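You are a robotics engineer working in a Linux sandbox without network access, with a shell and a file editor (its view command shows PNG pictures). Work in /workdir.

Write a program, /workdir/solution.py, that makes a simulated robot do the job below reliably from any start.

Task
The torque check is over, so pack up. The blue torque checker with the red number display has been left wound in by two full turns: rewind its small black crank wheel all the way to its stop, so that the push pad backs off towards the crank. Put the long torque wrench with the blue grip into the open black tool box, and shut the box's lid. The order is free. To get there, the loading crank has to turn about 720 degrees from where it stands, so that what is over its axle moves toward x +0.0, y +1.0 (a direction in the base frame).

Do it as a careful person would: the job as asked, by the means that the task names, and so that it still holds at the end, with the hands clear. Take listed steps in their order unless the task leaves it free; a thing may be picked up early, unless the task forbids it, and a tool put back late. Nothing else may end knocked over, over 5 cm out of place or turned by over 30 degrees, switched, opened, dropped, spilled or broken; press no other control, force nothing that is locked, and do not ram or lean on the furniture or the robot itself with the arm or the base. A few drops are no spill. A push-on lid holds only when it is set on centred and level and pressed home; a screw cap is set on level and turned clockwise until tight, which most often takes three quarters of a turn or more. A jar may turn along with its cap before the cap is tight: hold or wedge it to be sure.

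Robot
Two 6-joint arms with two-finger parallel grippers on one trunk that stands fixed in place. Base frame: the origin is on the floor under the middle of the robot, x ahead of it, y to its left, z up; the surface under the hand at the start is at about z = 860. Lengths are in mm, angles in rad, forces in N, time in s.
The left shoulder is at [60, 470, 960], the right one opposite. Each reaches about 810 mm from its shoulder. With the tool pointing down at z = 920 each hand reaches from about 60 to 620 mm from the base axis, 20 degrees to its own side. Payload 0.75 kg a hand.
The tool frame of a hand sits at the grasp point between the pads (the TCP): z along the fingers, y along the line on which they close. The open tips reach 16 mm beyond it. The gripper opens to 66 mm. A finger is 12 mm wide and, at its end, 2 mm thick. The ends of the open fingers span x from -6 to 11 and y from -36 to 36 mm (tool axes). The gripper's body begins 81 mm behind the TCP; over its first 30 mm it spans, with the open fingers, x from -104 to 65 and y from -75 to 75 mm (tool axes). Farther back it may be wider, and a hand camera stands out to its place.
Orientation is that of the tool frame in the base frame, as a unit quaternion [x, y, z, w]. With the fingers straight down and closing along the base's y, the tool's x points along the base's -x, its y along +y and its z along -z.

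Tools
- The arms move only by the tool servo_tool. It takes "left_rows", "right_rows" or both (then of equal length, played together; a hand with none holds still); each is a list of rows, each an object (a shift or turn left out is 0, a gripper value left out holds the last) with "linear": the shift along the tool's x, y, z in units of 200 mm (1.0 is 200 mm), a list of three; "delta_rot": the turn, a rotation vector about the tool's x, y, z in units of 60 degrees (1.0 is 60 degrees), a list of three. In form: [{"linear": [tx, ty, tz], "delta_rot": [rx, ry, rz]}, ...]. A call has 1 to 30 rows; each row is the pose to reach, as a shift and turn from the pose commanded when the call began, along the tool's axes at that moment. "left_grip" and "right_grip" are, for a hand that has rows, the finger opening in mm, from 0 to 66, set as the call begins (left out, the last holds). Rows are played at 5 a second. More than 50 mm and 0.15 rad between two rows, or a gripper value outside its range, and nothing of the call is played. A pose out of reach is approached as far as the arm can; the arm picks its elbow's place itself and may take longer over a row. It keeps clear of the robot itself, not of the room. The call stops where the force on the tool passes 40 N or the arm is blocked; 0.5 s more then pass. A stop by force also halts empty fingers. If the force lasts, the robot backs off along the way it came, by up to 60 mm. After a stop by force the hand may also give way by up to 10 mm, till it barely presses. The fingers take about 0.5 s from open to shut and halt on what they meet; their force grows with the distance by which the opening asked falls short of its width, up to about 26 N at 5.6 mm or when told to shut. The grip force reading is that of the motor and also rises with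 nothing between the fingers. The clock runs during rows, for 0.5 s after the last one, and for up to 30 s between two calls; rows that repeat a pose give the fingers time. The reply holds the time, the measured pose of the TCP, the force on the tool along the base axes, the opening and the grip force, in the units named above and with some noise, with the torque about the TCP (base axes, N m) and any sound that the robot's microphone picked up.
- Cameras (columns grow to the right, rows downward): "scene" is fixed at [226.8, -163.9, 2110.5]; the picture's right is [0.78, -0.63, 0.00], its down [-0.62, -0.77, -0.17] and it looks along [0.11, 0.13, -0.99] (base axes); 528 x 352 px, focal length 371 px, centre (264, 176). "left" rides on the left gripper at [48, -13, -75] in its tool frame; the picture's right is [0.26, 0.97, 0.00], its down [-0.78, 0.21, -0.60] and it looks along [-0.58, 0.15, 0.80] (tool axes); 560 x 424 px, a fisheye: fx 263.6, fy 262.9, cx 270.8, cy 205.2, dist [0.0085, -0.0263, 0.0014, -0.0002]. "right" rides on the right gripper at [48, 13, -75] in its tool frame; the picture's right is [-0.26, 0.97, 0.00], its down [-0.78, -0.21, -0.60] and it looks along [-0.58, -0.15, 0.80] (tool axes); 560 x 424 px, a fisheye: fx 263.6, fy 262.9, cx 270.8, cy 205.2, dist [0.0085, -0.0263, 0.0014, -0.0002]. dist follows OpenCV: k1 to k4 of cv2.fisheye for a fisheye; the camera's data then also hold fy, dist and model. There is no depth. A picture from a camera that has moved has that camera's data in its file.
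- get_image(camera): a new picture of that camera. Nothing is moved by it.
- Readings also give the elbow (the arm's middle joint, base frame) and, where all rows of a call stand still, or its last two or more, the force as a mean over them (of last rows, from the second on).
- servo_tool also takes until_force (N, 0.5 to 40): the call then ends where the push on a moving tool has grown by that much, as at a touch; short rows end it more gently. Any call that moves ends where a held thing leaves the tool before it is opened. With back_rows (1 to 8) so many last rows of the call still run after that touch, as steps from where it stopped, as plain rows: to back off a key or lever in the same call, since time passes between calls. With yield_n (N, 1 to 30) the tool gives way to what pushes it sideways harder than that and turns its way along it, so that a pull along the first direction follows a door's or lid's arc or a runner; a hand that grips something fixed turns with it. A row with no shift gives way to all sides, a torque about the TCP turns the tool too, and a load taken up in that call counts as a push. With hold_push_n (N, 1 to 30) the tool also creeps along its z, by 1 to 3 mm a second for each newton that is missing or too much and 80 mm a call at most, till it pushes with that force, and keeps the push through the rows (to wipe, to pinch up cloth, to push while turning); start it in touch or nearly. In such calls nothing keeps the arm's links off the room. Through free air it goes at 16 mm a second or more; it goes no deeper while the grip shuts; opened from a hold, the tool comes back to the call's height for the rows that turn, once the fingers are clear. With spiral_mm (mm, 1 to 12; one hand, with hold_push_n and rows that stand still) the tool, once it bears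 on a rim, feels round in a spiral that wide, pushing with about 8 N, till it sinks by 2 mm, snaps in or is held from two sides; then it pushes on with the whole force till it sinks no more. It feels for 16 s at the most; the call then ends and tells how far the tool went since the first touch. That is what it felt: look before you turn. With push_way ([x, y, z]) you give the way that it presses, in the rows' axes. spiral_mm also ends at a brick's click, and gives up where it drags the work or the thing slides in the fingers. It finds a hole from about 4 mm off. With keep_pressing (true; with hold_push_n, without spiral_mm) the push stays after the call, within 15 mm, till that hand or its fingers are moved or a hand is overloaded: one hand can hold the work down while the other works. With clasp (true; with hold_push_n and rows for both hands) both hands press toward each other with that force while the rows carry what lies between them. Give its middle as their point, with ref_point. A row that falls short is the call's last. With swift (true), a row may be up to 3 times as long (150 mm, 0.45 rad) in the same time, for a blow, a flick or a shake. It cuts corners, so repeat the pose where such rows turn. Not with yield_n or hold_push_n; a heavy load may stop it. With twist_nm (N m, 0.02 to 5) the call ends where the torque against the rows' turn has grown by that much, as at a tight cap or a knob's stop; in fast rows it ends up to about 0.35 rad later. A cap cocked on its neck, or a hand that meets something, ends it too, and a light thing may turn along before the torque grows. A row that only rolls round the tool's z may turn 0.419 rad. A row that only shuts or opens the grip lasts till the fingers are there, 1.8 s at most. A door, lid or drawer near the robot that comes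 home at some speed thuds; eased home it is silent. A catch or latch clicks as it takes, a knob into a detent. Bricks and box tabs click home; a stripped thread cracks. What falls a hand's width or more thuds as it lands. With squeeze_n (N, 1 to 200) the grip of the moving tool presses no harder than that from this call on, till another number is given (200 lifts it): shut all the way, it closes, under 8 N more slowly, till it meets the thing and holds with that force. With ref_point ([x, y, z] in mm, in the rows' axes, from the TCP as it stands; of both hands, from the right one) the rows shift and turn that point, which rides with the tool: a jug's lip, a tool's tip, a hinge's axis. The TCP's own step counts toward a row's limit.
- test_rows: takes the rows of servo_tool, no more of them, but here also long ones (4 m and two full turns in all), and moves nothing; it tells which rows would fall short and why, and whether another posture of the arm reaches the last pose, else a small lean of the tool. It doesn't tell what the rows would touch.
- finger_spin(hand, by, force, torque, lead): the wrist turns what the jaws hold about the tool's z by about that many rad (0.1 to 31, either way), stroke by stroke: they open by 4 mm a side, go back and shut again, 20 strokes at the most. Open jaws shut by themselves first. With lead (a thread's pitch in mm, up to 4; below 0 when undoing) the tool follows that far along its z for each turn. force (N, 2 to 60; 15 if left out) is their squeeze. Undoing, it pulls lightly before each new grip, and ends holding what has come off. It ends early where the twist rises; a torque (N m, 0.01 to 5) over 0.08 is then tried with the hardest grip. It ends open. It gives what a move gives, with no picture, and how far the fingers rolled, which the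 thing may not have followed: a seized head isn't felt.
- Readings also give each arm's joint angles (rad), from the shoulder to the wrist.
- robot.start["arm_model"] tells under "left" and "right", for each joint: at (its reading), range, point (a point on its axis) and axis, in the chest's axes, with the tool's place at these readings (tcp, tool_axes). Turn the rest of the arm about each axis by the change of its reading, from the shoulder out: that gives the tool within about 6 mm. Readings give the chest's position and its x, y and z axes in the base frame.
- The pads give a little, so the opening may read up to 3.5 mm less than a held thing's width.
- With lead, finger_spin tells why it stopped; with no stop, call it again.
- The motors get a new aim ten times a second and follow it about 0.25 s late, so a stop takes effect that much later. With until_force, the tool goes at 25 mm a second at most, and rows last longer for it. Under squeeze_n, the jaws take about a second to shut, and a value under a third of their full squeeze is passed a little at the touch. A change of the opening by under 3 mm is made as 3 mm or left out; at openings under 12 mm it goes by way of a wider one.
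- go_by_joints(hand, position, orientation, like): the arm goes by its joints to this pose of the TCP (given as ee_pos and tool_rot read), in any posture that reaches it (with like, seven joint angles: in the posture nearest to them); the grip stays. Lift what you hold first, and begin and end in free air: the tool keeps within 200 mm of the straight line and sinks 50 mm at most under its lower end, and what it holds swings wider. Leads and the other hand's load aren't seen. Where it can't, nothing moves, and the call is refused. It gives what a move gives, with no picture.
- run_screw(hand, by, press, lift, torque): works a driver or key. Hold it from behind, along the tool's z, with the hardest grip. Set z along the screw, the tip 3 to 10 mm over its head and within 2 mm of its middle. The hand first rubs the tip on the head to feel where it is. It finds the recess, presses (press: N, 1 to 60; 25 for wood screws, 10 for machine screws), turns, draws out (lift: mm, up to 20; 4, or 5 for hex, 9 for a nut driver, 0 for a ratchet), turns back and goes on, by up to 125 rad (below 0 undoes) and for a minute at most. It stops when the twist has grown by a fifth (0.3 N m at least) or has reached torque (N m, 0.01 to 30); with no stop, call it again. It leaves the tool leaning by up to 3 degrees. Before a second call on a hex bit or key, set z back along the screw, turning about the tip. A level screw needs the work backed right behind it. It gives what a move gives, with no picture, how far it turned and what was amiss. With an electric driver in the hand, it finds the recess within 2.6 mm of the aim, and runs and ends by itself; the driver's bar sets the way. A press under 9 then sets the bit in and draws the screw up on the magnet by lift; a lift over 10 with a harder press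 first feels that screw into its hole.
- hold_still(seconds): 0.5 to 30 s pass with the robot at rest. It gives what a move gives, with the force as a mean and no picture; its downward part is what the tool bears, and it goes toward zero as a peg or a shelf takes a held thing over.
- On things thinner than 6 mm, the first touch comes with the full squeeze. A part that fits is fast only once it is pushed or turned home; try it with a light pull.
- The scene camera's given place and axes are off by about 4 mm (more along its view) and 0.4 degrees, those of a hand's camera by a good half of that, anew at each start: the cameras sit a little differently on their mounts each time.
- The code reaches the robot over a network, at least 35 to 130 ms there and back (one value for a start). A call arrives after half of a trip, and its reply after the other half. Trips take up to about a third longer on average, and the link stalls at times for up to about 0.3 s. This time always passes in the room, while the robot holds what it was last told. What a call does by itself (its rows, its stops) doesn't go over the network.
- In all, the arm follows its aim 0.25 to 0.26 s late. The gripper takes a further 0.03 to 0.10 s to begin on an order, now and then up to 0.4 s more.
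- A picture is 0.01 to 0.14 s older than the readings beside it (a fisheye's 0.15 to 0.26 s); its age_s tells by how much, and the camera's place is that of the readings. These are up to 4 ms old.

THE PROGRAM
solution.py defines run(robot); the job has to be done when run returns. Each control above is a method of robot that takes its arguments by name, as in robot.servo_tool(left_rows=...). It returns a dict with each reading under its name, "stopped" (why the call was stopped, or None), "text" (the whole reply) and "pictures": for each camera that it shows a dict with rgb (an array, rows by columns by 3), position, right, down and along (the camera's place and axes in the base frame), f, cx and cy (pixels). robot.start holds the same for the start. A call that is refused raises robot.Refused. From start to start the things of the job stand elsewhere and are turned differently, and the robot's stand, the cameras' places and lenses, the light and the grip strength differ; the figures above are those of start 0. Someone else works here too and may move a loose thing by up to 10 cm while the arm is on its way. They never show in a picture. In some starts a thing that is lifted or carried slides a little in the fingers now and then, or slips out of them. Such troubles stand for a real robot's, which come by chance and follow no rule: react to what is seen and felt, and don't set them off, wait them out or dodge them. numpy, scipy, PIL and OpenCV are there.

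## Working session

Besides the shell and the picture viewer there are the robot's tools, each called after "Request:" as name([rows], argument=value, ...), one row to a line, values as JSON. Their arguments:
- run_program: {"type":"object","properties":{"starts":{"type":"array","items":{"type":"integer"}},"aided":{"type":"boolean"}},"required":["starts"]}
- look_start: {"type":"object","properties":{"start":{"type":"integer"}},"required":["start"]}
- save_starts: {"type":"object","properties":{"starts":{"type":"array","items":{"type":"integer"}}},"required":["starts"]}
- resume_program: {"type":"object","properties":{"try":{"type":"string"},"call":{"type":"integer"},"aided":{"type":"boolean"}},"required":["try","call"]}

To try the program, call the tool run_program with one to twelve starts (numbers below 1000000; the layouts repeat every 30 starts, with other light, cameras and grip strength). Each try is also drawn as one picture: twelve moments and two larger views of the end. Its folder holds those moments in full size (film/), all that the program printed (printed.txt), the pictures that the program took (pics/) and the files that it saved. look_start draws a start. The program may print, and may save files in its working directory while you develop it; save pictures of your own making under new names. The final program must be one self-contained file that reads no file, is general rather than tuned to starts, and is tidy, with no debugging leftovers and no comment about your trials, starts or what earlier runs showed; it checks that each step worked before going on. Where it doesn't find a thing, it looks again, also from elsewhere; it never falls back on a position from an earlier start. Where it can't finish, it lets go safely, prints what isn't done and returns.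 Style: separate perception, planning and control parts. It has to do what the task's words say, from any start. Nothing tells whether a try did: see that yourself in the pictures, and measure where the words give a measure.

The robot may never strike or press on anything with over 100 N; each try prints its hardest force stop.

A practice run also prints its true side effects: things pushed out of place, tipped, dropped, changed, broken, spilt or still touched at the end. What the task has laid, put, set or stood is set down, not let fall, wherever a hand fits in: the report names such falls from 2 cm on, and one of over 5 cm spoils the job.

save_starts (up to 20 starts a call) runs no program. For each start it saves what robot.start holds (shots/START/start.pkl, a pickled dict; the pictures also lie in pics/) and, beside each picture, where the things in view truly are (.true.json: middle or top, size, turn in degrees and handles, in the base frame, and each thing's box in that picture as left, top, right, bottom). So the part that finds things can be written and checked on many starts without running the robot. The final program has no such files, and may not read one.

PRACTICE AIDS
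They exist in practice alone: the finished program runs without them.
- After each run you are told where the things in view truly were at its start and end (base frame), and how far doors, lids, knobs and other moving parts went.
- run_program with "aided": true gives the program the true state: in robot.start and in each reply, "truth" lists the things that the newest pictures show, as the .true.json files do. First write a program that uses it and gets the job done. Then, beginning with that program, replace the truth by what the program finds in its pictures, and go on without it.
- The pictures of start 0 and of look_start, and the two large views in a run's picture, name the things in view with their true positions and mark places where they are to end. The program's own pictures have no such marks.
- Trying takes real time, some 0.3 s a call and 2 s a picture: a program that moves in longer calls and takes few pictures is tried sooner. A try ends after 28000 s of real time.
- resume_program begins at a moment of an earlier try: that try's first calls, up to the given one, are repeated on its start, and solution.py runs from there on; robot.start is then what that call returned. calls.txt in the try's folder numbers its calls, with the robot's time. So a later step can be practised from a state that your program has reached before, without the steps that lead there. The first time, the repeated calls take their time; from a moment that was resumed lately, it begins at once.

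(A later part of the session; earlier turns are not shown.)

Request:
run_program(starts=[161,164,165,166,167,168,169,191,189,184], aided=true)

```text
start 161: the program ran to its end; ended at 581 s after 259 calls; force stops 0; side effects: none; picture: runs/046_start161/film.png
truly, at the start (base frame, mm): loading crank middle [458.0, 420.0, 919.0], turned to 720.0 degrees (shut 0.0, open 1080.0); torque wrench middle [399.0, -293.0, 873.0], turned 100.0 degrees; tool box middle [319.0, 112.0, 921.0], turned 89.0 degrees; tool box lid middle [144.0, 114.0, 1077.0], turned to 105.0 degrees (shut 0.0, open 105.0); torque checker push pad middle [574.0, 420.0, 919.0], slid to -0.0 (shut 0.0, open 26.0); red rag middle [403.0, -701.0, 861.0], its own corners [[274.0, -638.0, 861.0], [336.0, -825.0, 862.0], [525.0, -763.0, 861.0], [463.0, -576.0, 861.0]], 100% lying open
truly, at the end (base frame, mm): loading crank middle [458.0, 420.0, 919.0], turned to -0.0 degrees (shut 0.0, open 1080.0); tool box middle [319.0, 112.0, 922.0], turned 89.0 degrees; tool box lid middle [320.0, 112.0, 1027.0], turned to -0.0 degrees (shut 0.0, open 105.0); torque checker screw nut middle [518.0, 420.0, 919.0], slid to -0.0 (shut -1.0, open 37.0); torque checker push pad middle [550.0, 420.0, 919.0], slid to -0.0 (shut 0.0, open 26.0); tool battery middle [500.0, -308.0, 892.0], turned -90.0 degrees; red rag middle [403.0, -701.0, 861.0], its own corners [[274.0, -638.0, 861.0], [336.0, -825.0, 862.0], [525.0, -763.0, 861.0], [463.0, -576.0, 861.0]], 100% lying open
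truly, parts that move: loading crank turns from 0 (shut) to 1080 (open) degrees: 720 at the start, -0 to 720 on the way, -0 at the end; tool box lid turns from 0 (shut) to 105 (open) degrees: 105 at the start, -0 to 105 on the way, -0 at the end; torque checker push pad slides from 0 (shut) to 26 (open) mm: -0 at the start, -0 to -0 on the way, -0 at the end; battery charger power switch turns from 0 (shut) to 90 (open) degrees: 0 at the start, 0 to 0 on the way, 0 at the end; thirty millimetre black bolt drawer slides from 0 (shut) to 126 (open) mm: 0 at the start, 0 to 0 on the way, 0 at the end; twelve millimetre black bolt drawer slides from 0 (shut) to 126 (open) mm: 0 at the start, 0 to 0 on the way, 0 at the end; twelve millimetre brass bolt drawer slides from 0 (shut) to 126 (open) mm: 0 at the start, 0 to 0 on the way, 0 at the end; thirty millimetre stainless bolt drawer slides from 0 (shut) to 126 (open) mm: 0 at the start, 0 to 0 on the way, 0 at the end
Trouble: the wrench is not where it was
All done.

start 164: the program ran to its end; ended at 470 s after 230 calls; force stops 0; side effects: none; picture: runs/046_start164/film.png
truly, at the start (base frame, mm): loading crank middle [508.0, 320.0, 919.0], turned to 720.0 degrees (shut 0.0, open 1080.0); torque wrench middle [461.0, -389.0, 873.0], turned 171.0 degrees; tool box middle [363.0, -80.0, 921.0], turned -90.0 degrees; tool box lid middle [538.0, -80.0, 1077.0], turned to 105.0 degrees (shut 0.0, open 105.0); tool battery middle [498.0, -500.0, 892.0], turned -90.0 degrees; torque checker push pad middle [624.0, 320.0, 919.0], slid to -0.0 (shut 0.0, open 26.0)
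truly, at the end (base frame, mm): loading crank middle [508.0, 320.0, 919.0], turned to -0.0 degrees (shut 0.0, open 1080.0); torque wrench middle [364.0, -77.0, 877.0], turned -93.0 degrees; tool box middle [363.0, -80.0, 922.0], turned -90.0 degrees; tool box lid middle [362.0, -80.0, 1027.0], turned to -0.0 degrees (shut 0.0, open 105.0); tool battery middle [498.0, -500.0, 892.0], turned -90.0 degrees; torque checker screw nut middle [568.0, 320.0, 919.0], slid to -0.0 (shut -1.0, open 37.0); torque checker push pad middle [600.0, 320.0, 919.0], slid to -0.0 (shut 0.0, open 26.0)
truly, parts that move: loading crank turns from 0 (shut) to 1080 (open) degrees: 720 at the start, -0 to 720 on the way, -0 at the end; tool box lid turns from 0 (shut) to 105 (open) degrees: 105 at the start, -0 to 105 on the way, -0 at the end; torque checker push pad slides from 0 (shut) to 26 (open) mm: -0 at the start, -0 to -0 on the way, -0 at the end; thirty millimetre black bolt drawer slides from 0 (shut) to 126 (open) mm: 0 at the start, 0 to 0 on the way, 0 at the end; twelve millimetre black bolt drawer slides from 0 (shut) to 126 (open) mm: 0 at the start, 0 to 0 on the way, 0 at the end; twelve millimetre brass bolt drawer slides from 0 (shut) to 126 (open) mm: 0 at the start, 0 to 0 on the way, 0 at the end; thirty millimetre stainless bolt drawer slides from 0 (shut) to 126 (open) mm: 0 at the start, 0 to 0 on the way, 0 at the end; thirty-five millimetre black bolt drawer slides from 0 (shut) to 126 (open) mm: 0 at the start, 0 to 0 on the way, 0 at the end
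All done.

start 165: the program ran to its end; ended at 587 s after 277 calls; force stops 0; side effects: none; picture: runs/046_start165/film.png
truly, at the start (base frame, mm): loading crank middle [508.0, 470.0, 919.0], turned to 720.0 degrees (shut 0.0, open 1080.0); torque wrench middle [515.0, -184.0, 873.0], turned -13.0 degrees; tool box middle [431.0, 106.0, 921.0], turned -98.0 degrees; tool box lid middle [604.0, 82.0, 1077.0], turned to 105.0 degrees (shut 0.0, open 105.0); red rag middle [453.0, -651.0, 861.0], its own corners [[324.0, -588.0, 861.0], [386.0, -775.0, 862.0], [575.0, -713.0, 861.0], [513.0, -526.0, 861.0]], 100% lying open; tool battery middle [550.0, -299.0, 892.0], turned -90.0 degrees; torque checker push pad middle [624.0, 470.0, 919.0], slid to -0.0 (shut 0.0, open 26.0)
truly, at the end (base frame, mm): loading crank middle [508.0, 470.0, 919.0], turned to 0.0 degrees (shut 0.0, open 1080.0); tool box middle [431.0, 106.0, 922.0], turned -98.0 degrees; tool box lid middle [430.0, 106.0, 1027.0], turned to -0.0 degrees (shut 0.0, open 105.0); torque checker screw nut middle [569.0, 470.0, 919.0], slid to 0.0 (shut -1.0, open 37.0); torque checker push pad middle [600.0, 470.0, 919.0], slid to -0.0 (shut 0.0, open 26.0); red rag middle [453.0, -651.0, 861.0], its own corners [[324.0, -588.0, 861.0], [386.0, -775.0, 862.0], [575.0, -713.0, 861.0], [513.0, -526.0, 861.0]], 100% lying open; tool battery middle [550.0, -299.0, 892.0], turned -90.0 degrees
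truly, parts that move: loading crank turns from 0 (shut) to 1080 (open) degrees: 720 at the start, -0 to 720 on the way, 0 at the end; tool box lid turns from 0 (shut) to 105 (open) degrees: 105 at the start, -0 to 105 on the way, -0 at the end; torque checker push pad slides from 0 (shut) to 26 (open) mm: -0 at the start, -0 to -0 on the way, -0 at the end; twelve millimetre black bolt drawer slides from 0 (shut) to 126 (open) mm: 0 at the start, 0 to 0 on the way, 0 at the end; thirty millimetre black bolt drawer slides from 0 (shut) to 126 (open) mm: 0 at the start, 0 to 0 on the way, 0 at the end; thirty millimetre stainless bolt drawer slides from 0 (shut) to 126 (open) mm: 0 at the start, 0 to 0 on the way, 0 at the end; sixteen millimetre black bolt drawer slides from 0 (shut) to 126 (open) mm: 0 at the start, 0 to 0 on the way, 0 at the end; thirty-five millimetre black bolt drawer slides from 0 (shut) to 126 (open) mm: 0 at the start, 0 to 0 on the way, 0 at the end
Trouble: the wrench is not where it was
All done.

start 166: the program ran to its end; ended at 563 s after 277 calls; force stops 0; side effects: none; picture: runs/046_start166/film.png
truly, at the start (base frame, mm): loading crank middle [508.0, 420.0, 919.0], turned to 720.0 degrees (shut 0.0, open 1080.0); torque wrench middle [497.0, -413.0, 873.0], turned 4.0 degrees; tool box middle [456.0, -112.0, 921.0], turned -35.0 degrees; tool box lid middle [556.0, 31.0, 1077.0], turned to 105.0 degrees (shut 0.0, open 105.0); tool battery middle [550.0, -497.0, 892.0], turned -90.0 degrees; red rag middle [453.0, -701.0, 861.0], its own corners [[324.0, -638.0, 861.0], [386.0, -825.0, 862.0], [575.0, -763.0, 861.0], [513.0, -576.0, 861.0]], 100% lying open; torque checker push pad middle [624.0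, 420.0, 919.0], slid to -0.0 (shut 0.0, open 26.0)
truly, at the end (base frame, mm): loading crank middle [508.0, 420.0, 919.0], turned to 0.0 degrees (shut 0.0, open 1080.0); tool box middle [456.0, -112.0, 922.0], turned -35.0 degrees; tool box lid middle [455.0, -113.0, 1027.0], turned to -0.0 degrees (shut 0.0, open 105.0); torque checker screw nut middle [569.0, 420.0, 919.0], slid to 0.0 (shut -1.0, open 37.0); tool battery middle [550.0, -497.0, 892.0], turned -90.0 degrees; torque checker push pad middle [600.0, 420.0, 919.0], slid to -0.0 (shut 0.0, open 26.0); red rag middle [453.0, -701.0, 861.0], its own corners [[324.0, -638.0, 861.0], [386.0, -825.0, 862.0], [575.0, -763.0, 861.0], [513.0, -576.0, 861.0]], 100% lying open
truly, parts that move: loading crank turns from 0 (shut) to 1080 (open) degrees: 720 at the start, -0 to 720 on the way, 0 at the end; tool box lid turns from 0 (shut) to 105 (open) degrees: 105 at the start, -0 to 105 on the way, -0 at the end; torque checker push pad slides from 0 (shut) to 26 (open) mm: -0 at the start, -0 to -0 on the way, -0 at the end; thirty-five millimetre black bolt drawer slides from 0 (shut) to 126 (open) mm: 0 at the start, 0 to 0 on the way, 0 at the end; sixteen millimetre black bolt drawer slides from 0 (shut) to 126 (open) mm: 0 at the start, 0 to 0 on the way, 0 at the end; thirty millimetre black bolt drawer slides from 0 (shut) to 126 (open) mm: 0 at the start, 0 to 0 on the way, 0 at the end; twelve millimetre black bolt drawer slides from 0 (shut) to 126 (open) mm: 0 at the start, 0 to 0 on the way, 0 at the end; sixteen millimetre brass bolt drawer slides from 0 (shut) to 126 (open) mm: 0 at the start, 0 to 0 on the way, 0 at the end
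Trouble: the wrench is not where it was
Trouble: the wrench is not in the fingers
All done.

start 167: the program ran to its end; ended at 477 s after 230 calls; force stops 0; side effects: none; picture: runs/046_start167/film.png
truly, at the start (base frame, mm): loading crank middle [508.0, 420.0, 919.0], turned to 720.0 degrees (shut 0.0, open 1080.0); torque wrench middle [410.0, -280.0, 873.0], turned -76.0 degrees; tool box middle [388.0, 107.0, 921.0], turned 85.0 degrees; tool box lid middle [214.0, 122.0, 1077.0], turned to 105.0 degrees (shut 0.0, open 105.0); tool battery middle [501.0, -400.0, 892.0], turned -90.0 degrees; torque checker push pad middle [624.0, 420.0, 919.0], slid to -0.0 (shut 0.0, open 26.0); red rag middle [453.0, -701.0, 861.0], its own corners [[324.0, -638.0, 861.0], [386.0, -825.0, 862.0], [575.0, -763.0, 861.0], [513.0, -576.0, 861.0]], 100% lying open
truly, at the end (base frame, mm): loading crank middle [508.0, 420.0, 919.0], turned to -0.0 degrees (shut 0.0, open 1080.0); tool box middle [388.0, 107.0, 922.0], turned 85.0 degrees; tool box lid middle [389.0, 107.0, 1027.0], turned to -0.0 degrees (shut 0.0, open 105.0); tool battery middle [501.0, -400.0, 892.0], turned -90.0 degrees; torque checker screw nut middle [568.0, 420.0, 919.0], slid to -0.0 (shut -1.0, open 37.0); torque checker push pad middle [600.0, 420.0, 919.0], slid to -0.0 (shut 0.0, open 26.0); red rag middle [453.0, -701.0, 861.0], its own corners [[324.0, -638.0, 861.0], [386.0, -825.0, 862.0], [575.0, -763.0, 861.0], [513.0, -576.0, 861.0]], 100% lying open
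truly, parts that move: loading crank turns from 0 (shut) to 1080 (open) degrees: 720 at the start, -0 to 720 on the way, -0 at the end; tool box lid turns from 0 (shut) to 105 (open) degrees: 105 at the start, -0 to 105 on the way, -0 at the end; torque checker push pad slides from 0 (shut) to 26 (open) mm: -0 at the start, -0 to -0 on the way, -0 at the end; thirty millimetre black bolt drawer slides from 0 (shut) to 126 (open) mm: 0 at the start, 0 to 0 on the way, 0 at the end; twelve millimetre brass bolt drawer slides from 0 (shut) to 126 (open) mm: 0 at the start, 0 to 0 on the way, 0 at the end; sixteen millimetre brass bolt drawer slides from 0 (shut) to 126 (open) mm: 0 at the start, 0 to 0 on the way, 0 at the end; twelve millimetre black bolt drawer slides from 0 (shut) to 126 (open) mm: 0 at the start, 0 to 0 on the way, 0 at the end; thirty millimetre stainless bolt drawer slides from 0 (shut) to 126 (open) mm: 0 at the start, 0 to 0 on the way, 0 at the end
All done.

start 168: the program ran to its end; ended at 515 s after 256 calls; force stops 0; side effects: none; picture: runs/046_start168/film.png
truly, at the start (base frame, mm): loading crank middle [508.0, 220.0, 919.0], turned to 720.0 degrees (shut 0.0, open 1080.0); torque wrench middle [498.0, -350.0, 873.0], turned -171.0 degrees; tool box middle [431.0, -70.0, 921.0], turned 58.0 degrees; tool box lid middle [282.0, 21.0, 1077.0], turned to 105.0 degrees (shut 0.0, open 105.0); tool battery middle [550.0, -474.0, 892.0], turned -90.0 degrees
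truly, at the end (base frame, mm): loading crank middle [508.0, 220.0, 919.0], turned to 0.0 degrees (shut 0.0, open 1080.0); tool box middle [431.0, -70.0, 922.0], turned 58.0 degrees; tool box lid middle [432.0, -71.0, 1027.0], turned to -0.0 degrees (shut 0.0, open 105.0); tool battery middle [550.0, -474.0, 892.0], turned -90.0 degrees; torque checker screw nut middle [569.0, 220.0, 919.0], slid to 0.0 (shut -1.0, open 37.0)
truly, parts that move: loading crank turns from 0 (shut) to 1080 (open) degrees: 720 at the start, -0 to 720 on the way, 0 at the end; tool box lid turns from 0 (shut) to 105 (open) degrees: 105 at the start, -0 to 105 on the way, -0 at the end; battery charger power switch turns from 0 (shut) to 90 (open) degrees: 0 at the start, 0 to 0 on the way, 0 at the end; thirty millimetre black bolt drawer slides from 0 (shut) to 126 (open) mm: 0 at the start, 0 to 0 on the way, 0 at the end; twelve millimetre black bolt drawer slides from 0 (shut) to 126 (open) mm: 0 at the start, 0 to 0 on the way, 0 at the end; twelve millimetre brass bolt drawer slides from 0 (shut) to 126 (open) mm: 0 at the start, 0 to 0 on the way, 0 at the end; thirty millimetre stainless bolt drawer slides from 0 (shut) to 126 (open) mm: 0 at the start, 0 to 0 on the way, 0 at the end; torque checker push pad slides from 0 (shut) to 26 (open) mm: -0 at the start, -0 to -0 on the way, -0 at the end
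Trouble: the wrench is not where it was
All done.

start 169: the program ran to its end; ended at 480 s after 227 calls; force stops 0; side effects: none; picture: runs/046_start169/film.png
truly, at the start (base frame, mm): loading crank middle [508.0, 420.0, 919.0], turned to 720.0 degrees (shut 0.0, open 1080.0); torque wrench middle [442.0, -371.0, 873.0], turned -5.0 degrees; tool box middle [415.0, -48.0, 921.0], turned -90.0 degrees; tool box lid middle [590.0, -48.0, 1077.0], turned to 105.0 degrees (shut 0.0, open 105.0); tool battery middle [550.0, -468.0, 892.0], turned -90.0 degrees; torque checker push pad middle [624.0, 420.0, 919.0], slid to -0.0 (shut 0.0, open 26.0); red rag middle [453.0, -701.0, 861.0], its own corners [[324.0, -638.0, 861.0], [386.0, -825.0, 862.0], [575.0, -763.0, 861.0], [513.0, -576.0, 861.0]], 100% lying open
truly, at the end (base frame, mm): loading crank middle [508.0, 420.0, 919.0], turned to -0.0 degrees (shut 0.0, open 1080.0); torque wrench middle [417.0, -46.0, 877.0], turned 88.0 degrees; tool box middle [415.0, -48.0, 922.0], turned -90.0 degrees; tool box lid middle [414.0, -48.0, 1027.0], turned to -0.0 degrees (shut 0.0, open 105.0); torque checker screw nut middle [568.0, 420.0, 919.0], slid to -0.0 (shut -1.0, open 37.0); tool battery middle [550.0, -468.0, 892.0], turned -90.0 degrees; torque checker push pad middle [600.0, 420.0, 919.0], slid to -0.0 (shut 0.0, open 26.0); red rag middle [453.0, -701.0, 861.0], its own corners [[324.0, -638.0, 861.0], [386.0, -825.0, 862.0], [575.0, -763.0, 861.0], [513.0, -576.0, 861.0]], 100% lying open
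truly, parts that move: loading crank turns from 0 (shut) to 1080 (open) degrees: 720 at the start, -0 to 720 on the way, -0 at the end; tool box lid turns from 0 (shut) to 105 (open) degrees: 105 at the start, -0 to 105 on the way, -0 at the end; torque checker push pad slides from 0 (shut) to 26 (open) mm: -0 at the start, -0 to -0 on the way, -0 at the end; thirty millimetre black bolt drawer slides from 0 (shut) to 126 (open) mm: 0 at the start, 0 to 0 on the way, 0 at the end; twelve millimetre black bolt drawer slides from 0 (shut) to 126 (open) mm: 0 at the start, 0 to 0 on the way, 0 at the end; thirty-five millimetre black bolt drawer slides from 0 (shut) to 126 (open) mm: 0 at the start, 0 to 0 on the way, 0 at the end; twelve millimetre brass bolt drawer slides from 0 (shut) to 126 (open) mm: 0 at the start, 0 to 0 on the way, 0 at the end; sixteen millimetre black bolt drawer slides from 0 (shut) to 126 (open) mm: 0 at the start, 0 to 0 on the way, 0 at the end
All done.

start 191: the program ran to its end; ended at 485 s after 241 calls; force stops 1, the hardest at 40 N; side effects: none; picture: runs/046_start191/film.png
truly, at the start (base frame, mm): loading crank middle [458.0, 420.0, 919.0], turned to 720.0 degrees (shut 0.0, open 1080.0); torque wrench middle [399.0, -293.0, 873.0], turned 100.0 degrees; tool box middle [319.0, 112.0, 921.0], turned 89.0 degrees; tool box lid middle [144.0, 114.0, 1077.0], turned to 105.0 degrees (shut 0.0, open 105.0); torque checker push pad middle [574.0, 420.0, 919.0], slid to -0.0 (shut 0.0, open 26.0); tool battery middle [500.0, -308.0, 892.0], turned -90.0 degrees; red rag middle [403.0, -701.0, 861.0], its own corners [[274.0, -638.0, 861.0], [336.0, -825.0, 862.0], [525.0, -763.0, 861.0], [463.0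, -576.0, 861.0]], 100% lying open
truly, at the end (base frame, mm): loading crank middle [458.0, 420.0, 919.0], turned to -0.0 degrees (shut 0.0, open 1080.0); tool box middle [319.0, 112.0, 922.0], turned 89.0 degrees; tool box lid middle [320.0, 112.0, 1027.0], turned to -0.0 degrees (shut 0.0, open 105.0); torque checker screw nut middle [518.0, 420.0, 919.0], slid to -0.0 (shut -1.0, open 37.0); torque checker push pad middle [550.0, 420.0, 919.0], slid to -0.0 (shut 0.0, open 26.0); tool battery middle [500.0, -308.0, 892.0], turned -90.0 degrees; red rag middle [403.0, -701.0, 861.0], its own corners [[274.0, -638.0, 861.0], [336.0, -825.0, 862.0], [525.0, -763.0, 861.0], [463.0, -576.0, 861.0]], 100% lying open
truly, parts that move: loading crank turns from 0 (shut) to 1080 (open) degrees: 720 at the start, -0 to 720 on the way, -0 at the end; tool box lid turns from 0 (shut) to 105 (open) degrees: 105 at the start, -0 to 105 on the way, -0 at the end; torque checker push pad slides from 0 (shut) to 26 (open) mm: -0 at the start, -0 to -0 on the way, -0 at the end; battery charger power switch turns from 0 (shut) to 90 (open) degrees: 0 at the start, 0 to 0 on the way, 0 at the end; thirty millimetre black bolt drawer slides from 0 (shut) to 126 (open) mm: 0 at the start, 0 to 0 on the way, 0 at the end; twelve millimetre black bolt drawer slides from 0 (shut) to 126 (open) mm: 0 at the start, 0 to 0 on the way, 0 at the end; twelve millimetre brass bolt drawer slides from 0 (shut) to 126 (open) mm: 0 at the start, 0 to 0 on the way, 0 at the end; thirty millimetre stainless bolt drawer slides from 0 (shut) to 126 (open) mm: 0 at the start, 0 to 0 on the way, 0 at the end
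All done.

start 189: the program ran to its end; ended at 757 s after 334 calls; force stops 0; side effects: none; picture: runs/046_start189/film.png
truly, at the start (base frame, mm): loading crank middle [458.0, 420.0, 919.0], turned to 720.0 degrees (shut 0.0, open 1080.0); torque wrench middle [441.0, -108.0, 873.0], turned 177.0 degrees; tool box middle [383.0, 160.0, 921.0], turned 82.0 degrees; tool box lid middle [210.0, 183.0, 1077.0], turned to 105.0 degrees (shut 0.0, open 105.0); torque checker push pad middle [574.0, 420.0, 919.0], slid to -0.0 (shut 0.0, open 26.0); red rag middle [403.0, -701.0, 861.0], its own corners [[274.0, -638.0, 861.0], [336.0, -825.0, 862.0], [525.0, -763.0, 861.0], [463.0, -576.0, 861.0]], 100% lying open; tool battery middle [500.0, -238.0, 892.0], turned -90.0 degrees
truly, at the end (base frame, mm): loading crank middle [458.0, 420.0, 919.0], turned to 0.0 degrees (shut 0.0, open 1080.0); tool box middle [380.0, 160.0, 922.0], turned 82.0 degrees; tool box lid middle [381.0, 160.0, 1027.0], turned to -0.0 degrees (shut 0.0, open 105.0); torque checker screw nut middle [519.0, 420.0, 919.0], slid to 0.0 (shut -1.0, open 37.0); torque checker push pad middle [550.0, 420.0, 919.0], slid to -0.0 (shut 0.0, open 26.0); red rag middle [403.0, -701.0, 861.0], its own corners [[274.0, -638.0, 861.0], [336.0, -825.0, 862.0], [525.0, -763.0, 861.0], [463.0, -576.0, 861.0]], 100% lying open; tool battery middle [500.0, -238.0, 892.0], turned -90.0 degrees
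truly, parts that move: loading crank turns from 0 (shut) to 1080 (open) degrees: 720 at the start, -0 to 720 on the way, 0 at the end; tool box lid turns from 0 (shut) to 105 (open) degrees: 105 at the start, -0 to 105 on the way, -0 at the end; torque checker push pad slides from 0 (shut) to 26 (open) mm: -0 at the start, -0 to -0 on the way, -0 at the end; battery charger power switch turns from 0 (shut) to 90 (open) degrees: 0 at the start, 0 to 0 on the way, 0 at the end; thirty millimetre black bolt drawer slides from 0 (shut) to 126 (open) mm: 0 at the start, 0 to 0 on the way, 0 at the end; twelve millimetre brass bolt drawer slides from 0 (shut) to 126 (open) mm: 0 at the start, 0 to 0 on the way, 0 at the end; torque checker screw nut slides from -1 (shut) to 37 (open) mm: 24 at the start, -0 to 24 on the way, 0 at the end; thirty millimetre stainless bolt drawer slides from 0 (shut) to 126 (open) mm: 0 at the start, 0 to 0 on the way, 0 at the end
Trouble: the wrench is not in the fingers
Trouble: the wrench is not in the fingers
Trouble: the wrench is not in the fingers
Trouble: the wrench is not in the fingers
Trouble: the wrench is not where it was
All done.

start 184: the program ran to its end; ended at 489 s after 243 calls; force stops 0; side effects: none; picture: runs/046_start184/film.png
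truly, at the start (base frame, mm): loading crank middle [558.0, 270.0, 919.0], turned to 720.0 degrees (shut 0.0, open 1080.0); torque wrench middle [472.0, -353.0, 873.0], turned 179.0 degrees; tool box middle [440.0, 9.0, 921.0], turned 91.0 degrees; tool box lid middle [265.0, 6.0, 1077.0], turned to 105.0 degrees (shut 0.0, open 105.0); tool battery middle [600.0, -476.0, 892.0], turned -90.0 degrees
truly, at the end (base frame, mm): loading crank middle [558.0, 270.0, 919.0], turned to -0.0 degrees (shut 0.0, open 1080.0); torque wrench middle [443.0, 1.0, 877.0], turned -89.0 degrees; tool box middle [440.0, 9.0, 922.0], turned 91.0 degrees; tool box lid middle [441.0, 9.0, 1027.0], turned to -0.0 degrees (shut 0.0, open 105.0); tool battery middle [600.0, -476.0, 892.0], turned -90.0 degrees
truly, parts that move: loading crank turns from 0 (shut) to 1080 (open) degrees: 720 at the start, -0 to 727.4 on the way, -0 at the end; tool box lid turns from 0 (shut) to 105 (open) degrees: 105 at the start, -0 to 105 on the way, -0 at the end; battery charger power switch turns from 0 (shut) to 90 (open) degrees: 0 at the start, 0 to 0 on the way, 0 at the end; thirty millimetre black bolt drawer slides from 0 (shut) to 126 (open) mm: 0 at the start, 0 to 0 on the way, 0 at the end; twelve millimetre black bolt drawer slides from 0 (shut) to 126 (open) mm: 0 at the start, 0 to 0 on the way, 0 at the end; twelve millimetre brass bolt drawer slides from 0 (shut) to 126 (open) mm: 0 at the start, 0 to 0 on the way, 0 at the end; torque checker push pad slides from 0 (shut) to 26 (open) mm: -0 at the start, -0 to -0 on the way, -0 at the end; torque checker screw nut slides from -1 (shut) to 37 (open) mm: 8.5 at the start, -0 to 8.5 on the way, -0 at the end
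Trouble: the wrench is not where it was
All done.
```

```bash
cd /workdir; grep -v 'find_checker\|find_box\|touch_down 1 \|relax' runs/046_start189/log.txt | sed -n 1,75p | cut -c1-175 | sed 's/ B\[383, 160\] 82 L105.0//'
```

```text
  # find_wrench [ 436.5 -109.2  873. ] 176.1  w82 q0.64  w0 q0.00 
  # plan_pick -3 right z[-0.64 -0.2  -0.74] x[ 0.8 -0.2 -0.6]
  # plan_sliding 7 ('right', array([140. ,   1.2,   3.8]), array([ 0. , -0.3, -1. ]), array([ 19.8, -40.4,   0. ]))
13 r slide>approach>grip 4 [ 300.6 -470.4 1158.1] o50.0 F [-2 -1 -3] e1.39  W[441, -108, 873] 177/0 p0
18 r approach>travel>travel 19 [ 295.  -102.7  982.4] o50.0 F [ 0 -1  5] e1.51  W[441, -108, 873] 177/0 p0
  # find_wrench [ 436.3 -109.5  873. ] 176.2  w42 q0.56  w0 q0.00 
23 r approach>settle>move 4 [ 296.1 -102.3  927.7] o50.0 F [1 3 6] e1.62  W[441, -108, 873] 177/0 p0
23 r approach>settle>move 1 [ 296.4 -102.5  927.6] o50.0 F [ 3  6 -5] e1.62  W[441, -108, 873] 177/0 p0
24 r approach>settle>move 1 [ 297.3 -101.5  933.1] o50.0 F [ 1 -1 -7] e1.62  W[441, -108, 873] 177/0 p0
  # find_wrench [ 436.1 -109.4  873. ] 176.3  w47 q0.50  w0 q0.00 
  # sight_lying_wrench [ 435.2 -128.   873. ] 167.5  w82 q0.45 [ 1.35 18.64  0.   -0.18  0.17]
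30 r approach>settle>move 2 [298.4 -99.4 921.4] o50.0 F [2 0 5] e1.64  W[441, -108, 873] 177/0 p0
31 r slide>come_down>grip 4 [297.8 -99.6 919.3] o40.0 F [1 3 6] e1.65  W[441, -108, 873] 177/0 p0
33 r slide>come_down>move 3 [299.3 -96.7 907.9] o40.2 F [ 1  2 20] e1.67  W[442, -107, 873] 176/0 p0
36 r come_down>pinch>grip 4 [301.  -95.2 908.8] o27.0 F [5 7 2] e1.68  W[442, -106, 873] 175/0 p0
40 r come_down>pinch>grip 4 [301.9 -92.2 909.8] o0.0 F [2 3 0] e1.69  W[442, -105, 873] 175/0 p0
42 r slide>leave>grip 4 [302.4 -91.6 912.5] o39.8 F [1 1 0] e1.69  W[442, -110, 875] 175/20 p2
43 r slide>leave>move 5 [303.7 -92.  974. ] o40.0 F [  1   0 -10] e1.57  W[442, -105, 873] 175/0 p0
!! Trouble: the wrench is not in the fingers
48 r withdraw>travel>travel 19 [ 298.  -467.7 1163.3] o40.0 F [ 1  1 -9] e1.39  W[442, -105, 873] 175/0 p0
  # find_wrench [ 437.6 -105.9  873. ] 174.5  w82 q0.64  w0 q0.00 
  # plan_pick -4 right z[-0.64 -0.26 -0.72] x[ 0.8 -0.2 -0.6]
  # plan_sliding 7 ('right', array([0. , 1.8, 3.6]), array([ 0. , -0.5, -0.9]), array([ -4.3, -44.8,   0. ]))
63 r slide>approach>grip 4 [ 296.6 -469.3 1166.7] o50.0 F [ 8 -1  6] e1.38  W[442, -105, 873] 175/0 p0
67 r approach>travel>travel 15 [ 437.8 -107.2  988.1] o50.0 F [-14 -10  -4] e1.19  W[442, -105, 873] 175/0 p0
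  # find_wrench [ 439.2 -107.4  873. ] 175.0  w60 q0.44  w0 q0.00 
72 r approach>settle>move 4 [ 436.5 -106.4  931.8] o50.0 F [3 3 5] e1.31  W[442, -105, 873] 175/0 p0
  # find_wrench [ 438.6 -107.3  873. ] 175.1  w68 q0.50  w0 q0.00 
  # sight_lying_wrench [ 438.1 -100.3  873. ] 166.6  w59 q0.55 [-3.43 -5.21  0.   -0.12 -0.07]
78 r approach>settle>move 2 [ 439.3 -103.4  920.1] o50.0 F [5 4 5] e1.34  W[442, -105, 873] 175/0 p0
79 r slide>come_down>grip 4 [ 438.8 -103.1  919.6] o40.0 F [-2 -1  2] e1.34  W[442, -105, 873] 175/0 p0
81 r slide>come_down>move 3 [ 440.3 -100.3  909.4] o39.8 F [ 4  1 16] e1.37  W[444, -102, 873] 174/0 p0
84 r come_down>pinch>grip 4 [ 441.  -101.2  909.5] o27.0 F [-3 -3  0] e1.37  W[445, -98, 873] 174/0 p0
88 r come_down>pinch>grip 4 [ 442.7 -100.3  909.6] o0.0 F [-1  0 -1] e1.38  W[446, -97, 873] 174/0 p0
90 r slide>leave>grip 4 [ 442.9 -100.2  909.8] o40.0 F [ 3  2 -1] e1.37  W[446, -97, 873] 174/0 p0
92 r slide>leave>move 5 [444.  -99.7 970.3] o40.0 F [-1  0 -9] e1.26  W[446, -97, 873] 174/0 p0
!! Trouble: the wrench is not in the fingers
95 r withdraw>travel>travel 14 [ 296.2 -467.9 1163.2] o40.0 F [11  0  9] e1.39  W[446, -97, 873] 174/0 p0
96 r travel>settle>move 1 [ 298.  -468.7 1160. ] o40.0 F [-2  1  1] e1.39  W[446, -97, 873] 174/0 p0
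  # find_wrench [441.1 -97.7 873. ] 173.2  w82 q0.62  w0 q0.00 
  # plan_pick -9 right z[-0.64 -0.32 -0.69] x[ 0.8 -0.3 -0.6]
  # plan_sliding 7 ('right', array([0. , 1.8, 3.6]), array([ 0. , -0.5, -0.9]), array([-53.9, -72.1,   0. ]))
110 r slide>approach>grip 4 [ 297.9 -468.3 1158.3] o50.0 F [2 1 6] e1.39  W[446, -97, 873] 174/0 p0
114 r approach>travel>travel 16 [441.4 -98.6 986.9] o50.0 F [-14 -12  -4] e1.15  W[446, -97, 873] 174/0 p0
  # find_wrench [442.9 -97.8 873. ] 173.1  w54 q0.41  w0 q0.00 
120 r approach>settle>move 5 [440.4 -97.9 931.3] o50.0 F [3 2 6] e1.26  W[446, -97, 873] 174/0 p0
  # find_wrench [ 441.2 -100.2  873. ] 174.5  w63 q0.47  w0 q0.00 
  # sight_lying_wrench [441.7 -92.8 873. ] 165.6  w59 q0.55 [-2.54 -4.59  0.   -0.11 -0.08]
126 r approach>settle>move 2 [442.2 -96.1 918.2] o50.0 F [17 12 -1] e1.31  W[446, -97, 873] 174/0 p0
127 r approach>settle>move 1 [440.9 -94.3 920.2] o50.0 F [16 13 -1] e1.32  W[446, -97, 873] 174/0 p0
128 r slide>come_down>grip 4 [441.  -94.8 920.4] o40.0 F [11  8 -4] e1.32  W[446, -97, 873] 174/0 p0
130 r slide>come_down>move 3 [443.1 -93.1 910. ] o39.8 F [ 4  2 16] e1.34  W[446, -95, 873] 174/0 p0
133 r come_down>pinch>grip 4 [444.3 -93.3 910.1] o27.0 F [ 1  0 -2] e1.34  W[448, -91, 873] 173/0 p0
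137 r come_down>pinch>grip 4 [445.6 -92.7 909.3] o0.0 F [ 3  2 -2] e1.34  W[448, -91, 873] 173/0 p0
139 r slide>leave>grip 4 [445.7 -92.8 909.5] o40.0 F [ 2  3 -2] e1.34  W[448, -91, 873] 173/0 p0
140 r slide>leave>move 5 [446.4 -93.5 969.7] o40.0 F [ 0 -1 -9] e1.23  W[448, -91, 873] 173/0 p0
!! Trouble: the wrench is not in the fingers
144 r withdraw>travel>travel 15 [ 295.9 -470.  1163.8] o40.0 F [11  0  9] e1.39  W[448, -91, 873] 173/0 p0
145 r travel>settle>move 1 [ 296.5 -470.4 1162.1] o40.0 F [-1 -1  3] e1.39  W[448, -91, 873] 173/0 p0
  # find_wrench [442.7 -91.1 873. ] 172.8  w82 q0.62  w0 q0.00 
  # plan_pick -12 right z[-0.64 -0.32 -0.69] x[-0.8  0.3  0.6]
  # plan_sliding 4 ('right', array([0. , 1.8, 3.6]), array([ 0. , -0.5, -0.9]), array([-11.3, -89.3,   0. ]))
161 r slide>approach>grip 4 [ 297.6 -470.7 1159.9] o50.0 F [-4  2 -3] e1.39  W[448, -91, 873] 173/0 p0
165 r approach>travel>travel 18 [442.6 -90.5 985.1] o50.0 F [-8 -6 -1] e1.12  W[448, -91, 873] 173/0 p0
  # find_wrench [445.6 -91.1 873. ] 172.6  w47 q0.45  w0 q0.00 
171 r approach>settle>move 5 [441.7 -92.1 927.8] o50.0 F [3 3 6] e1.24  W[448, -91, 873] 173/0 p0
172 r approach>settle>move 1 [442.7 -92.7 927.3] o50.0 F [10  9 -3] e1.24  W[448, -91, 873] 173/0 p0
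173 r approach>settle>move 1 [442.5 -93.3 929.9] o50.0 F [17 14  0] e1.25  W[448, -91, 873] 173/0 p0
  # find_wrench [442.  -93.6 873. ] 174.0  w65 q0.45  w0 q0.00 
  # sight_lying_wrench [443.3 -86.1 873. ] 164.9  w59 q0.55 [-3.8  -4.5   0.   -0.11 -0.08]
178 r approach>settle>move 2 [443.8 -88.  923. ] o50.0 F [16 12 -1] e1.28  W[448, -91, 873] 173/0 p0
180 r slide>come_down>grip 4 [443.2 -88.  922.2] o40.0 F [16 13 -1] e1.28  W[448, -91, 873] 173/0 p0
181 r slide>come_down>move 3 [443.9 -86.1 910.5] o39.8 F [ 3  1 17] e1.32  W[450, -89, 873] 173/0 p0
185 r come_down>pinch>grip 4 [444.8 -86.  910.7] o27.0 F [ 2  0 -1] e1.32  W[451, -87, 873] 173/0 p0
189 r come_down>pinch>grip 4 [445.8 -85.1 910.8] o0.0 F [ 2  2 -2] e1.33  W[452, -86, 873] 173/0 p0
```

```bash
cd /workdir; grep -v 'find_checker\|find_box\|relax' runs/046_start189/log.txt | awk '$1>=190 || /#|!!/' | sed -n '/^19[0-9] r/,$p' | sed -n 1,62p | cut -c1-165 | sed 's/ B\[383, 160\] 82 L105.0//' | grep -v 'grip 4 .*o[23][0-9]\|find_wrench'; grep -n 'B\[38[0-2]' runs/046_start189/log.txt | head -2 | cut -c1-200; echo; grep -B14 -m1 'not in the fingers' runs/046_start166/log.txt | cut -c1-150
```

```text
191 r slide>leave>grip 4 [445.7 -84.4 911.8] o40.0 F [4 4 0] e1.32  W[451, -86, 873] 173/0 p0
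192 r slide>leave>move 5 [445.9 -85.7 971.4] o40.0 F [-1  0 -7] e1.22  W[451, -86, 873] 173/0 p0
!! Trouble: the wrench is not in the fingers
196 r withdraw>travel>travel 15 [ 296.4 -469.3 1162.5] o40.0 F [11  1  8] e1.39  W[451, -86, 873] 173/0 p0
  # plan_pick -18 right z[-0.53 -0.36 -0.77] x[ 0.8 -0.2 -0.5]
  # plan_sliding 3 ('right', array([-78.6,   1.2,   3.6]), array([-0.3, -0.3, -0.9]), array([-83.2, -34.4,   0. ]))
210 r slide>approach>grip 4 [ 293.4 -470.6 1162.1] o50.0 F [5 0 3] e1.40  W[451, -86, 873] 173/0 p0
220 r approach>travel>travel 43 [524.2 -97.8 987.5] o50.0 F [-17 -14  -4] e0.90  W[451, -86, 873] 173/0 p0
227 r approach>settle>move 11 [524.  -97.7 931.8] o50.0 F [4 4 6] e1.03  W[451, -86, 873] 173/0 p0
  # sight_lying_wrench [447.1 -84.5 873. ] 165.9  w77 q0.49 [ 2.32 -2.43  0.   -0.09 -0.1 ]
234 r approach>settle>move 2 [ 523.4 -105.7  919. ] o50.0 F [8 6 4] e1.07  W[451, -86, 873] 173/0 p0
236 r slide>come_down>grip 4 [ 522.7 -105.9  918.1] o40.0 F [5 5 2] e1.07  W[451, -86, 873] 173/0 p0
237 r slide>come_down>move 3 [ 522.8 -104.5  900.1] o40.0 F [4 2 7] e1.10  W[451, -86, 873] 173/0 p0
238 r slide>come_down>touch_down 1 [ 521.9 -103.1  896.4] o40.0 F [2 3 7] e1.11  W[451, -86, 873] 173/0 p0
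238 r slide>come_down>touch_down 1 [ 523.5 -104.4  893.7] o40.0 F [2 2 6] e1.12  W[451, -86, 873] 173/0 p0 B[383, 160] 83 L105.0
239 r slide>come_down>touch_down 1 [ 524.  -105.9  889. ] o40.0 F [4 3 6] e1.12  W[451, -86, 873] 173/0 p0
240 r slide>come_down>touch_down 1 [ 523.8 -105.8  884.3] o40.0 F [2 3 6] e1.13  W[451, -86, 873] 173/0 p0
241 r slide>come_down>touch_down 1 [ 523.6 -105.9  881.2] o40.0 F [4 2 7] e1.13  W[451, -86, 873] 173/0 p0
242 r slide>come_down>touch_down 1 [ 523.7 -106.1  878.9] o40.0 F [3 3 9] e1.14  W[451, -86, 873] 173/0 p0
243 r slide>come_down>touch_down 1 [ 523.9 -106.   878.7] o40.3 F [ 4  2 15] e1.14  W[451, -86, 873] 173/0 p0
246 r come_down>pinch>touch_down 1 [ 524.1 -106.5  877.5] o27.2 F [4 4 8] e1.15  W[451, -86, 873] 173/0 p0
247 r come_down>pinch>touch_down 1 [ 524.2 -106.5  877.4] o27.5 F [ 5  7 14] e1.15  W[451, -86, 873] 173/0 p0
250 r come_down>pinch>grip 4 [ 524.7 -106.2  877.4] o15.2 F [8 9 0] e1.16  W[452, -84, 873] 174/0 p0
250 r slide>move 1 [ 524.  -106.6  877.6] o15.2 F [ 0  2 -6] e1.16  W[451, -85, 873] 174/0 p0
254 r slide>move 17 [ 441.7 -143.   877. ] o15.2 F [15 12 -1] e1.60  W[369, -121, 873] 175/0 p0 B[380, 160] 82 L105.0
256 r slide>leave>grip 4 [ 440.5 -142.3  879.5] o40.2 F [ 6  5 -6] e1.60  W[368, -121, 873] 175/0 p0 B[380, 160] 82 L105.0
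258 r slide>leave>move 5 [ 440.  -141.7  942. ] o40.2 F [ 0 -1 -9] e1.51  W[368, -121, 873] 175/0 p0 B[380, 160] 82 L105.0
266 r withdraw>travel>travel 32 [ 296.2 -468.  1164. ] o40.2 F [ 0  1 -9] e1.39  W[368, -121, 873] 175/0 p0 B[380, 160] 82 L105.0
266 r travel>settle>move 1 [ 297.5 -468.9 1162.8] o40.2 F [-6  2 -2] e1.39  W[368, -121, 873] 175/0 p0 B[380, 160] 82 L105.0
  # plan_pick 4 right z[-0.64 -0.13 -0.75] x[ 0.8 -0.1 -0.6]
  # plan_sliding 8 ('right', array([40. ,  1.2,  3.8]), array([ 0. , -0.3, -1. ]), array([ 73.3, -52.2,   0. ]))
283 r take>approach>grip 4 [ 299.2 -470.1 1162.1] o50.2 F [-7 -2 -8] e1.38  W[368, -121, 873] 175/0 p0 B[380, 160] 82 L105.0
288 r approach>travel>travel 23 [ 357.9 -123.5  981.4] o50.2 F [1 3 6] e1.64  W[368, -121, 873] 175/0 p0 B[380, 160] 82 L105.0
294 r approach>settle>move 4 [ 357.5 -123.6  926.8] o50.2 F [1 2 7] e1.73  W[368, -121, 873] 175/0 p0 B[380, 160] 82 L105.0
295 r approach>settle>move 1 [ 356.  -123.4  927.9] o50.2 F [ 5 12 -4] e1.75  W[368, -121, 873] 175/0 p0 B[380, 160] 82 L105.0
296 r approach>settle>move 1 [ 358.2 -123.1  932. ] o50.2 F [-1  0 -9] e1.73  W[368, -121, 873] 175/0 p0 B[380, 160] 82 L105.0
!! Trouble: the wrench is not where it was
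306 r withdraw>travel>travel 23 [ 297.4 -467.8 1165.1] o50.2 F [ 1  1 -9] e1.38  W[368, -121, 873] 175/0 p0 B[380, 160] 82 L105.0
306 r travel>settle>move 1 [ 299.3 -469.  1162.1] o50.2 F [0 0 6] e1.38  W[368, -121, 873] 175/0 p0 B[380, 160] 82 L105.0
  # plan_pick 4 right z[-0.64 -0.13 -0.75] x[ 0.8 -0.1 -0.6]
  # plan_sliding 9 ('right', array([40. ,  1.2,  3.8]), array([ 0. , -0.3, -1. ]), array([ 73.3, -52.2,   0. ]))
324 r take>approach>grip 4 [ 299.8 -469.7 1159.2] o50.2 F [-2  0  0] e1.39  W[368, -121, 873] 175/0 p0 B[380, 160] 82 L105.0
329 r approach>travel>travel 23 [ 357.7 -122.7  982.8] o50.2 F [1 2 7] e1.64  W[368, -121, 873] 175/0 p0 B[380, 160] 82 L105.0
335 r approach>settle>move 4 [ 356.9 -122.6  928.4] o50.2 F [0 2 6] e1.74  W[368, -121, 873] 175/0 p0 B[380, 160] 82 L105.0
  # sight_lying_wrench [ 362.3 -136.4  873. ] 167.6  w53 q0.35 [10.04 12.61  0.   -0.14 -0.17]
341 r approach>settle>move 2 [ 357.6 -137.9  918.4] o50.2 F [-1 -3  2] e1.74  W[368, -121, 873] 175/0 p0 B[380, 160] 82 L105.0
342 r approach>settle>move 1 [ 356.2 -136.8  918.4] o50.2 F [ 4  7 -5] e1.74  W[368, -121, 873] 175/0 p0 B[380, 160] 82 L105.0
344 r take>come_down>grip 4 [ 355.1 -135.9  917.6] o40.2 F [ 2  7 -4] e1.74  W[368, -121, 873] 175/0 p0 B[380, 160] 82 L105.0
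345 r take>come_down>move 3 [ 355.9 -133.7  899.4] o40.2 F [-1  3  6] e1.77  W[368, -121, 873] 175/0 p0 B[380, 160] 82 L105.0
346 r take>come_down>touch_down 1 [ 356.3 -134.   895.4] o40.2 F [0 3 5] e1.77  W[368, -121, 873] 175/0 p0 B[380, 160] 82 L105.0
347 r take>come_down>touch_down 1 [ 356.4 -134.4  891.4] o40.2 F [0 1 5] e1.77  W[368, -121, 873] 175/0 p0 B[380, 160] 82 L105.0
347 r take>come_down>touch_down 1 [ 357.5 -134.6  887.6] o40.2 F [1 3 6] e1.77  W[368, -121, 873] 175/0 p0 B[380, 160] 82 L105.0
146:254 r slide>move 17 [ 441.7 -143.   877. ] o15.2 F [15 12 -1] e1.60  W[369, -121, 873] 175/0 p0 B[380, 160] 82 L105.0
147:256 r slide>leave>grip 4 [ 440.5 -142.3  879.5] o40.2 F [ 6  5 -6] e1.60  W[368, -121, 873] 175/0 p0 B[380, 160] 82 L105.0

42 r take>come_down>touch_down 1 [ 499.4 -417.8  890.4] o40.0 F [1 2 8] e1.76  W[549, -351, 873] 5/0 p0 B[456, -112] -35 L105.0
43 r take>come_down>touch_down 1 [ 499.5 -418.   886.1] o40.0 F [1 1 7] e1.76  W[549, -351, 873] 5/0 p0 B[456, -112] -35 L105.0
44 r take>come_down>touch_down 1 [ 499.6 -418.   884.3] o39.7 F [ 0  2 11] e1.77  W[549, -351, 873] 5/0 p0 B[456, -112] -35 L105.0
44 r take>come_down>touch_down 1 [ 499.7 -417.9  884.1] o39.4 F [-4  1 16] e1.77  W[549, -351, 873] 5/0 p0 B[456, -112] -35 L105.0
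45 r take>come_down>touch_down 1 [ 500.  -417.6  883.5] o38.6 F [-6  2 24] e1.77  W[549, -351, 873] 5/0 p0 B[456, -112] -35 L105.0
46 r come_down>touch_down>relax 1 [ 500.1 -417.6  884. ] o39.4 F [-5  0  1] e1.77  W[549, -351, 873] 5/0 p0 B[456, -112] -35 L105.0
48 r come_down>pinch>grip 4 [ 500.3 -417.8  884.1] o26.4 F [-2  0  0] e1.77  W[549, -351, 873] 5/0 p0 B[456, -112] -35 L105.0
48 r come_down>pinch>touch_down 1 [ 500.9 -417.8  881.7] o26.4 F [0 2 8] e1.77  W[549, -351, 873] 5/0 p0 B[456, -112] -35 L105.0
49 r come_down>pinch>touch_down 1 [ 501.2 -417.8  881.4] o26.1 F [-7  1 15] e1.78  W[549, -351, 873] 5/0 p0 B[456, -112] -35 L105.0
50 r come_down>pinch>touch_down 1 [ 500.9 -417.3  881. ] o25.5 F [-7  3 23] e1.78  W[549, -351, 873] 5/0 p0 B[456, -112] -35 L105.0
51 r pinch>touch_down>relax 1 [ 501.2 -417.3  881.6] o26.1 F [-5  1  0] e1.78  W[549, -351, 873] 5/0 p0 B[456, -112] -35 L105.0
52 r come_down>pinch>grip 4 [ 501.4 -417.5  881.8] o0.0 F [-2 -1 -2] e1.78  W[549, -351, 873] 5/0 p0 B[456, -112] -35 L105.0
54 r take>leave>grip 4 [ 502.5 -422.6  884.5] o39.4 F [-3 -3  2] e1.78  W[549, -351, 873] 5/0 p0 B[456, -112] -35 L105.0
56 r take>leave>move 5 [ 503.4 -421.8  944.8] o40.0 F [  2   0 -10] e1.69  W[549, -351, 873] 5/0 p0 B[456, -112] -35 L105.0
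!! Trouble: the wrench is not in the fingers
```

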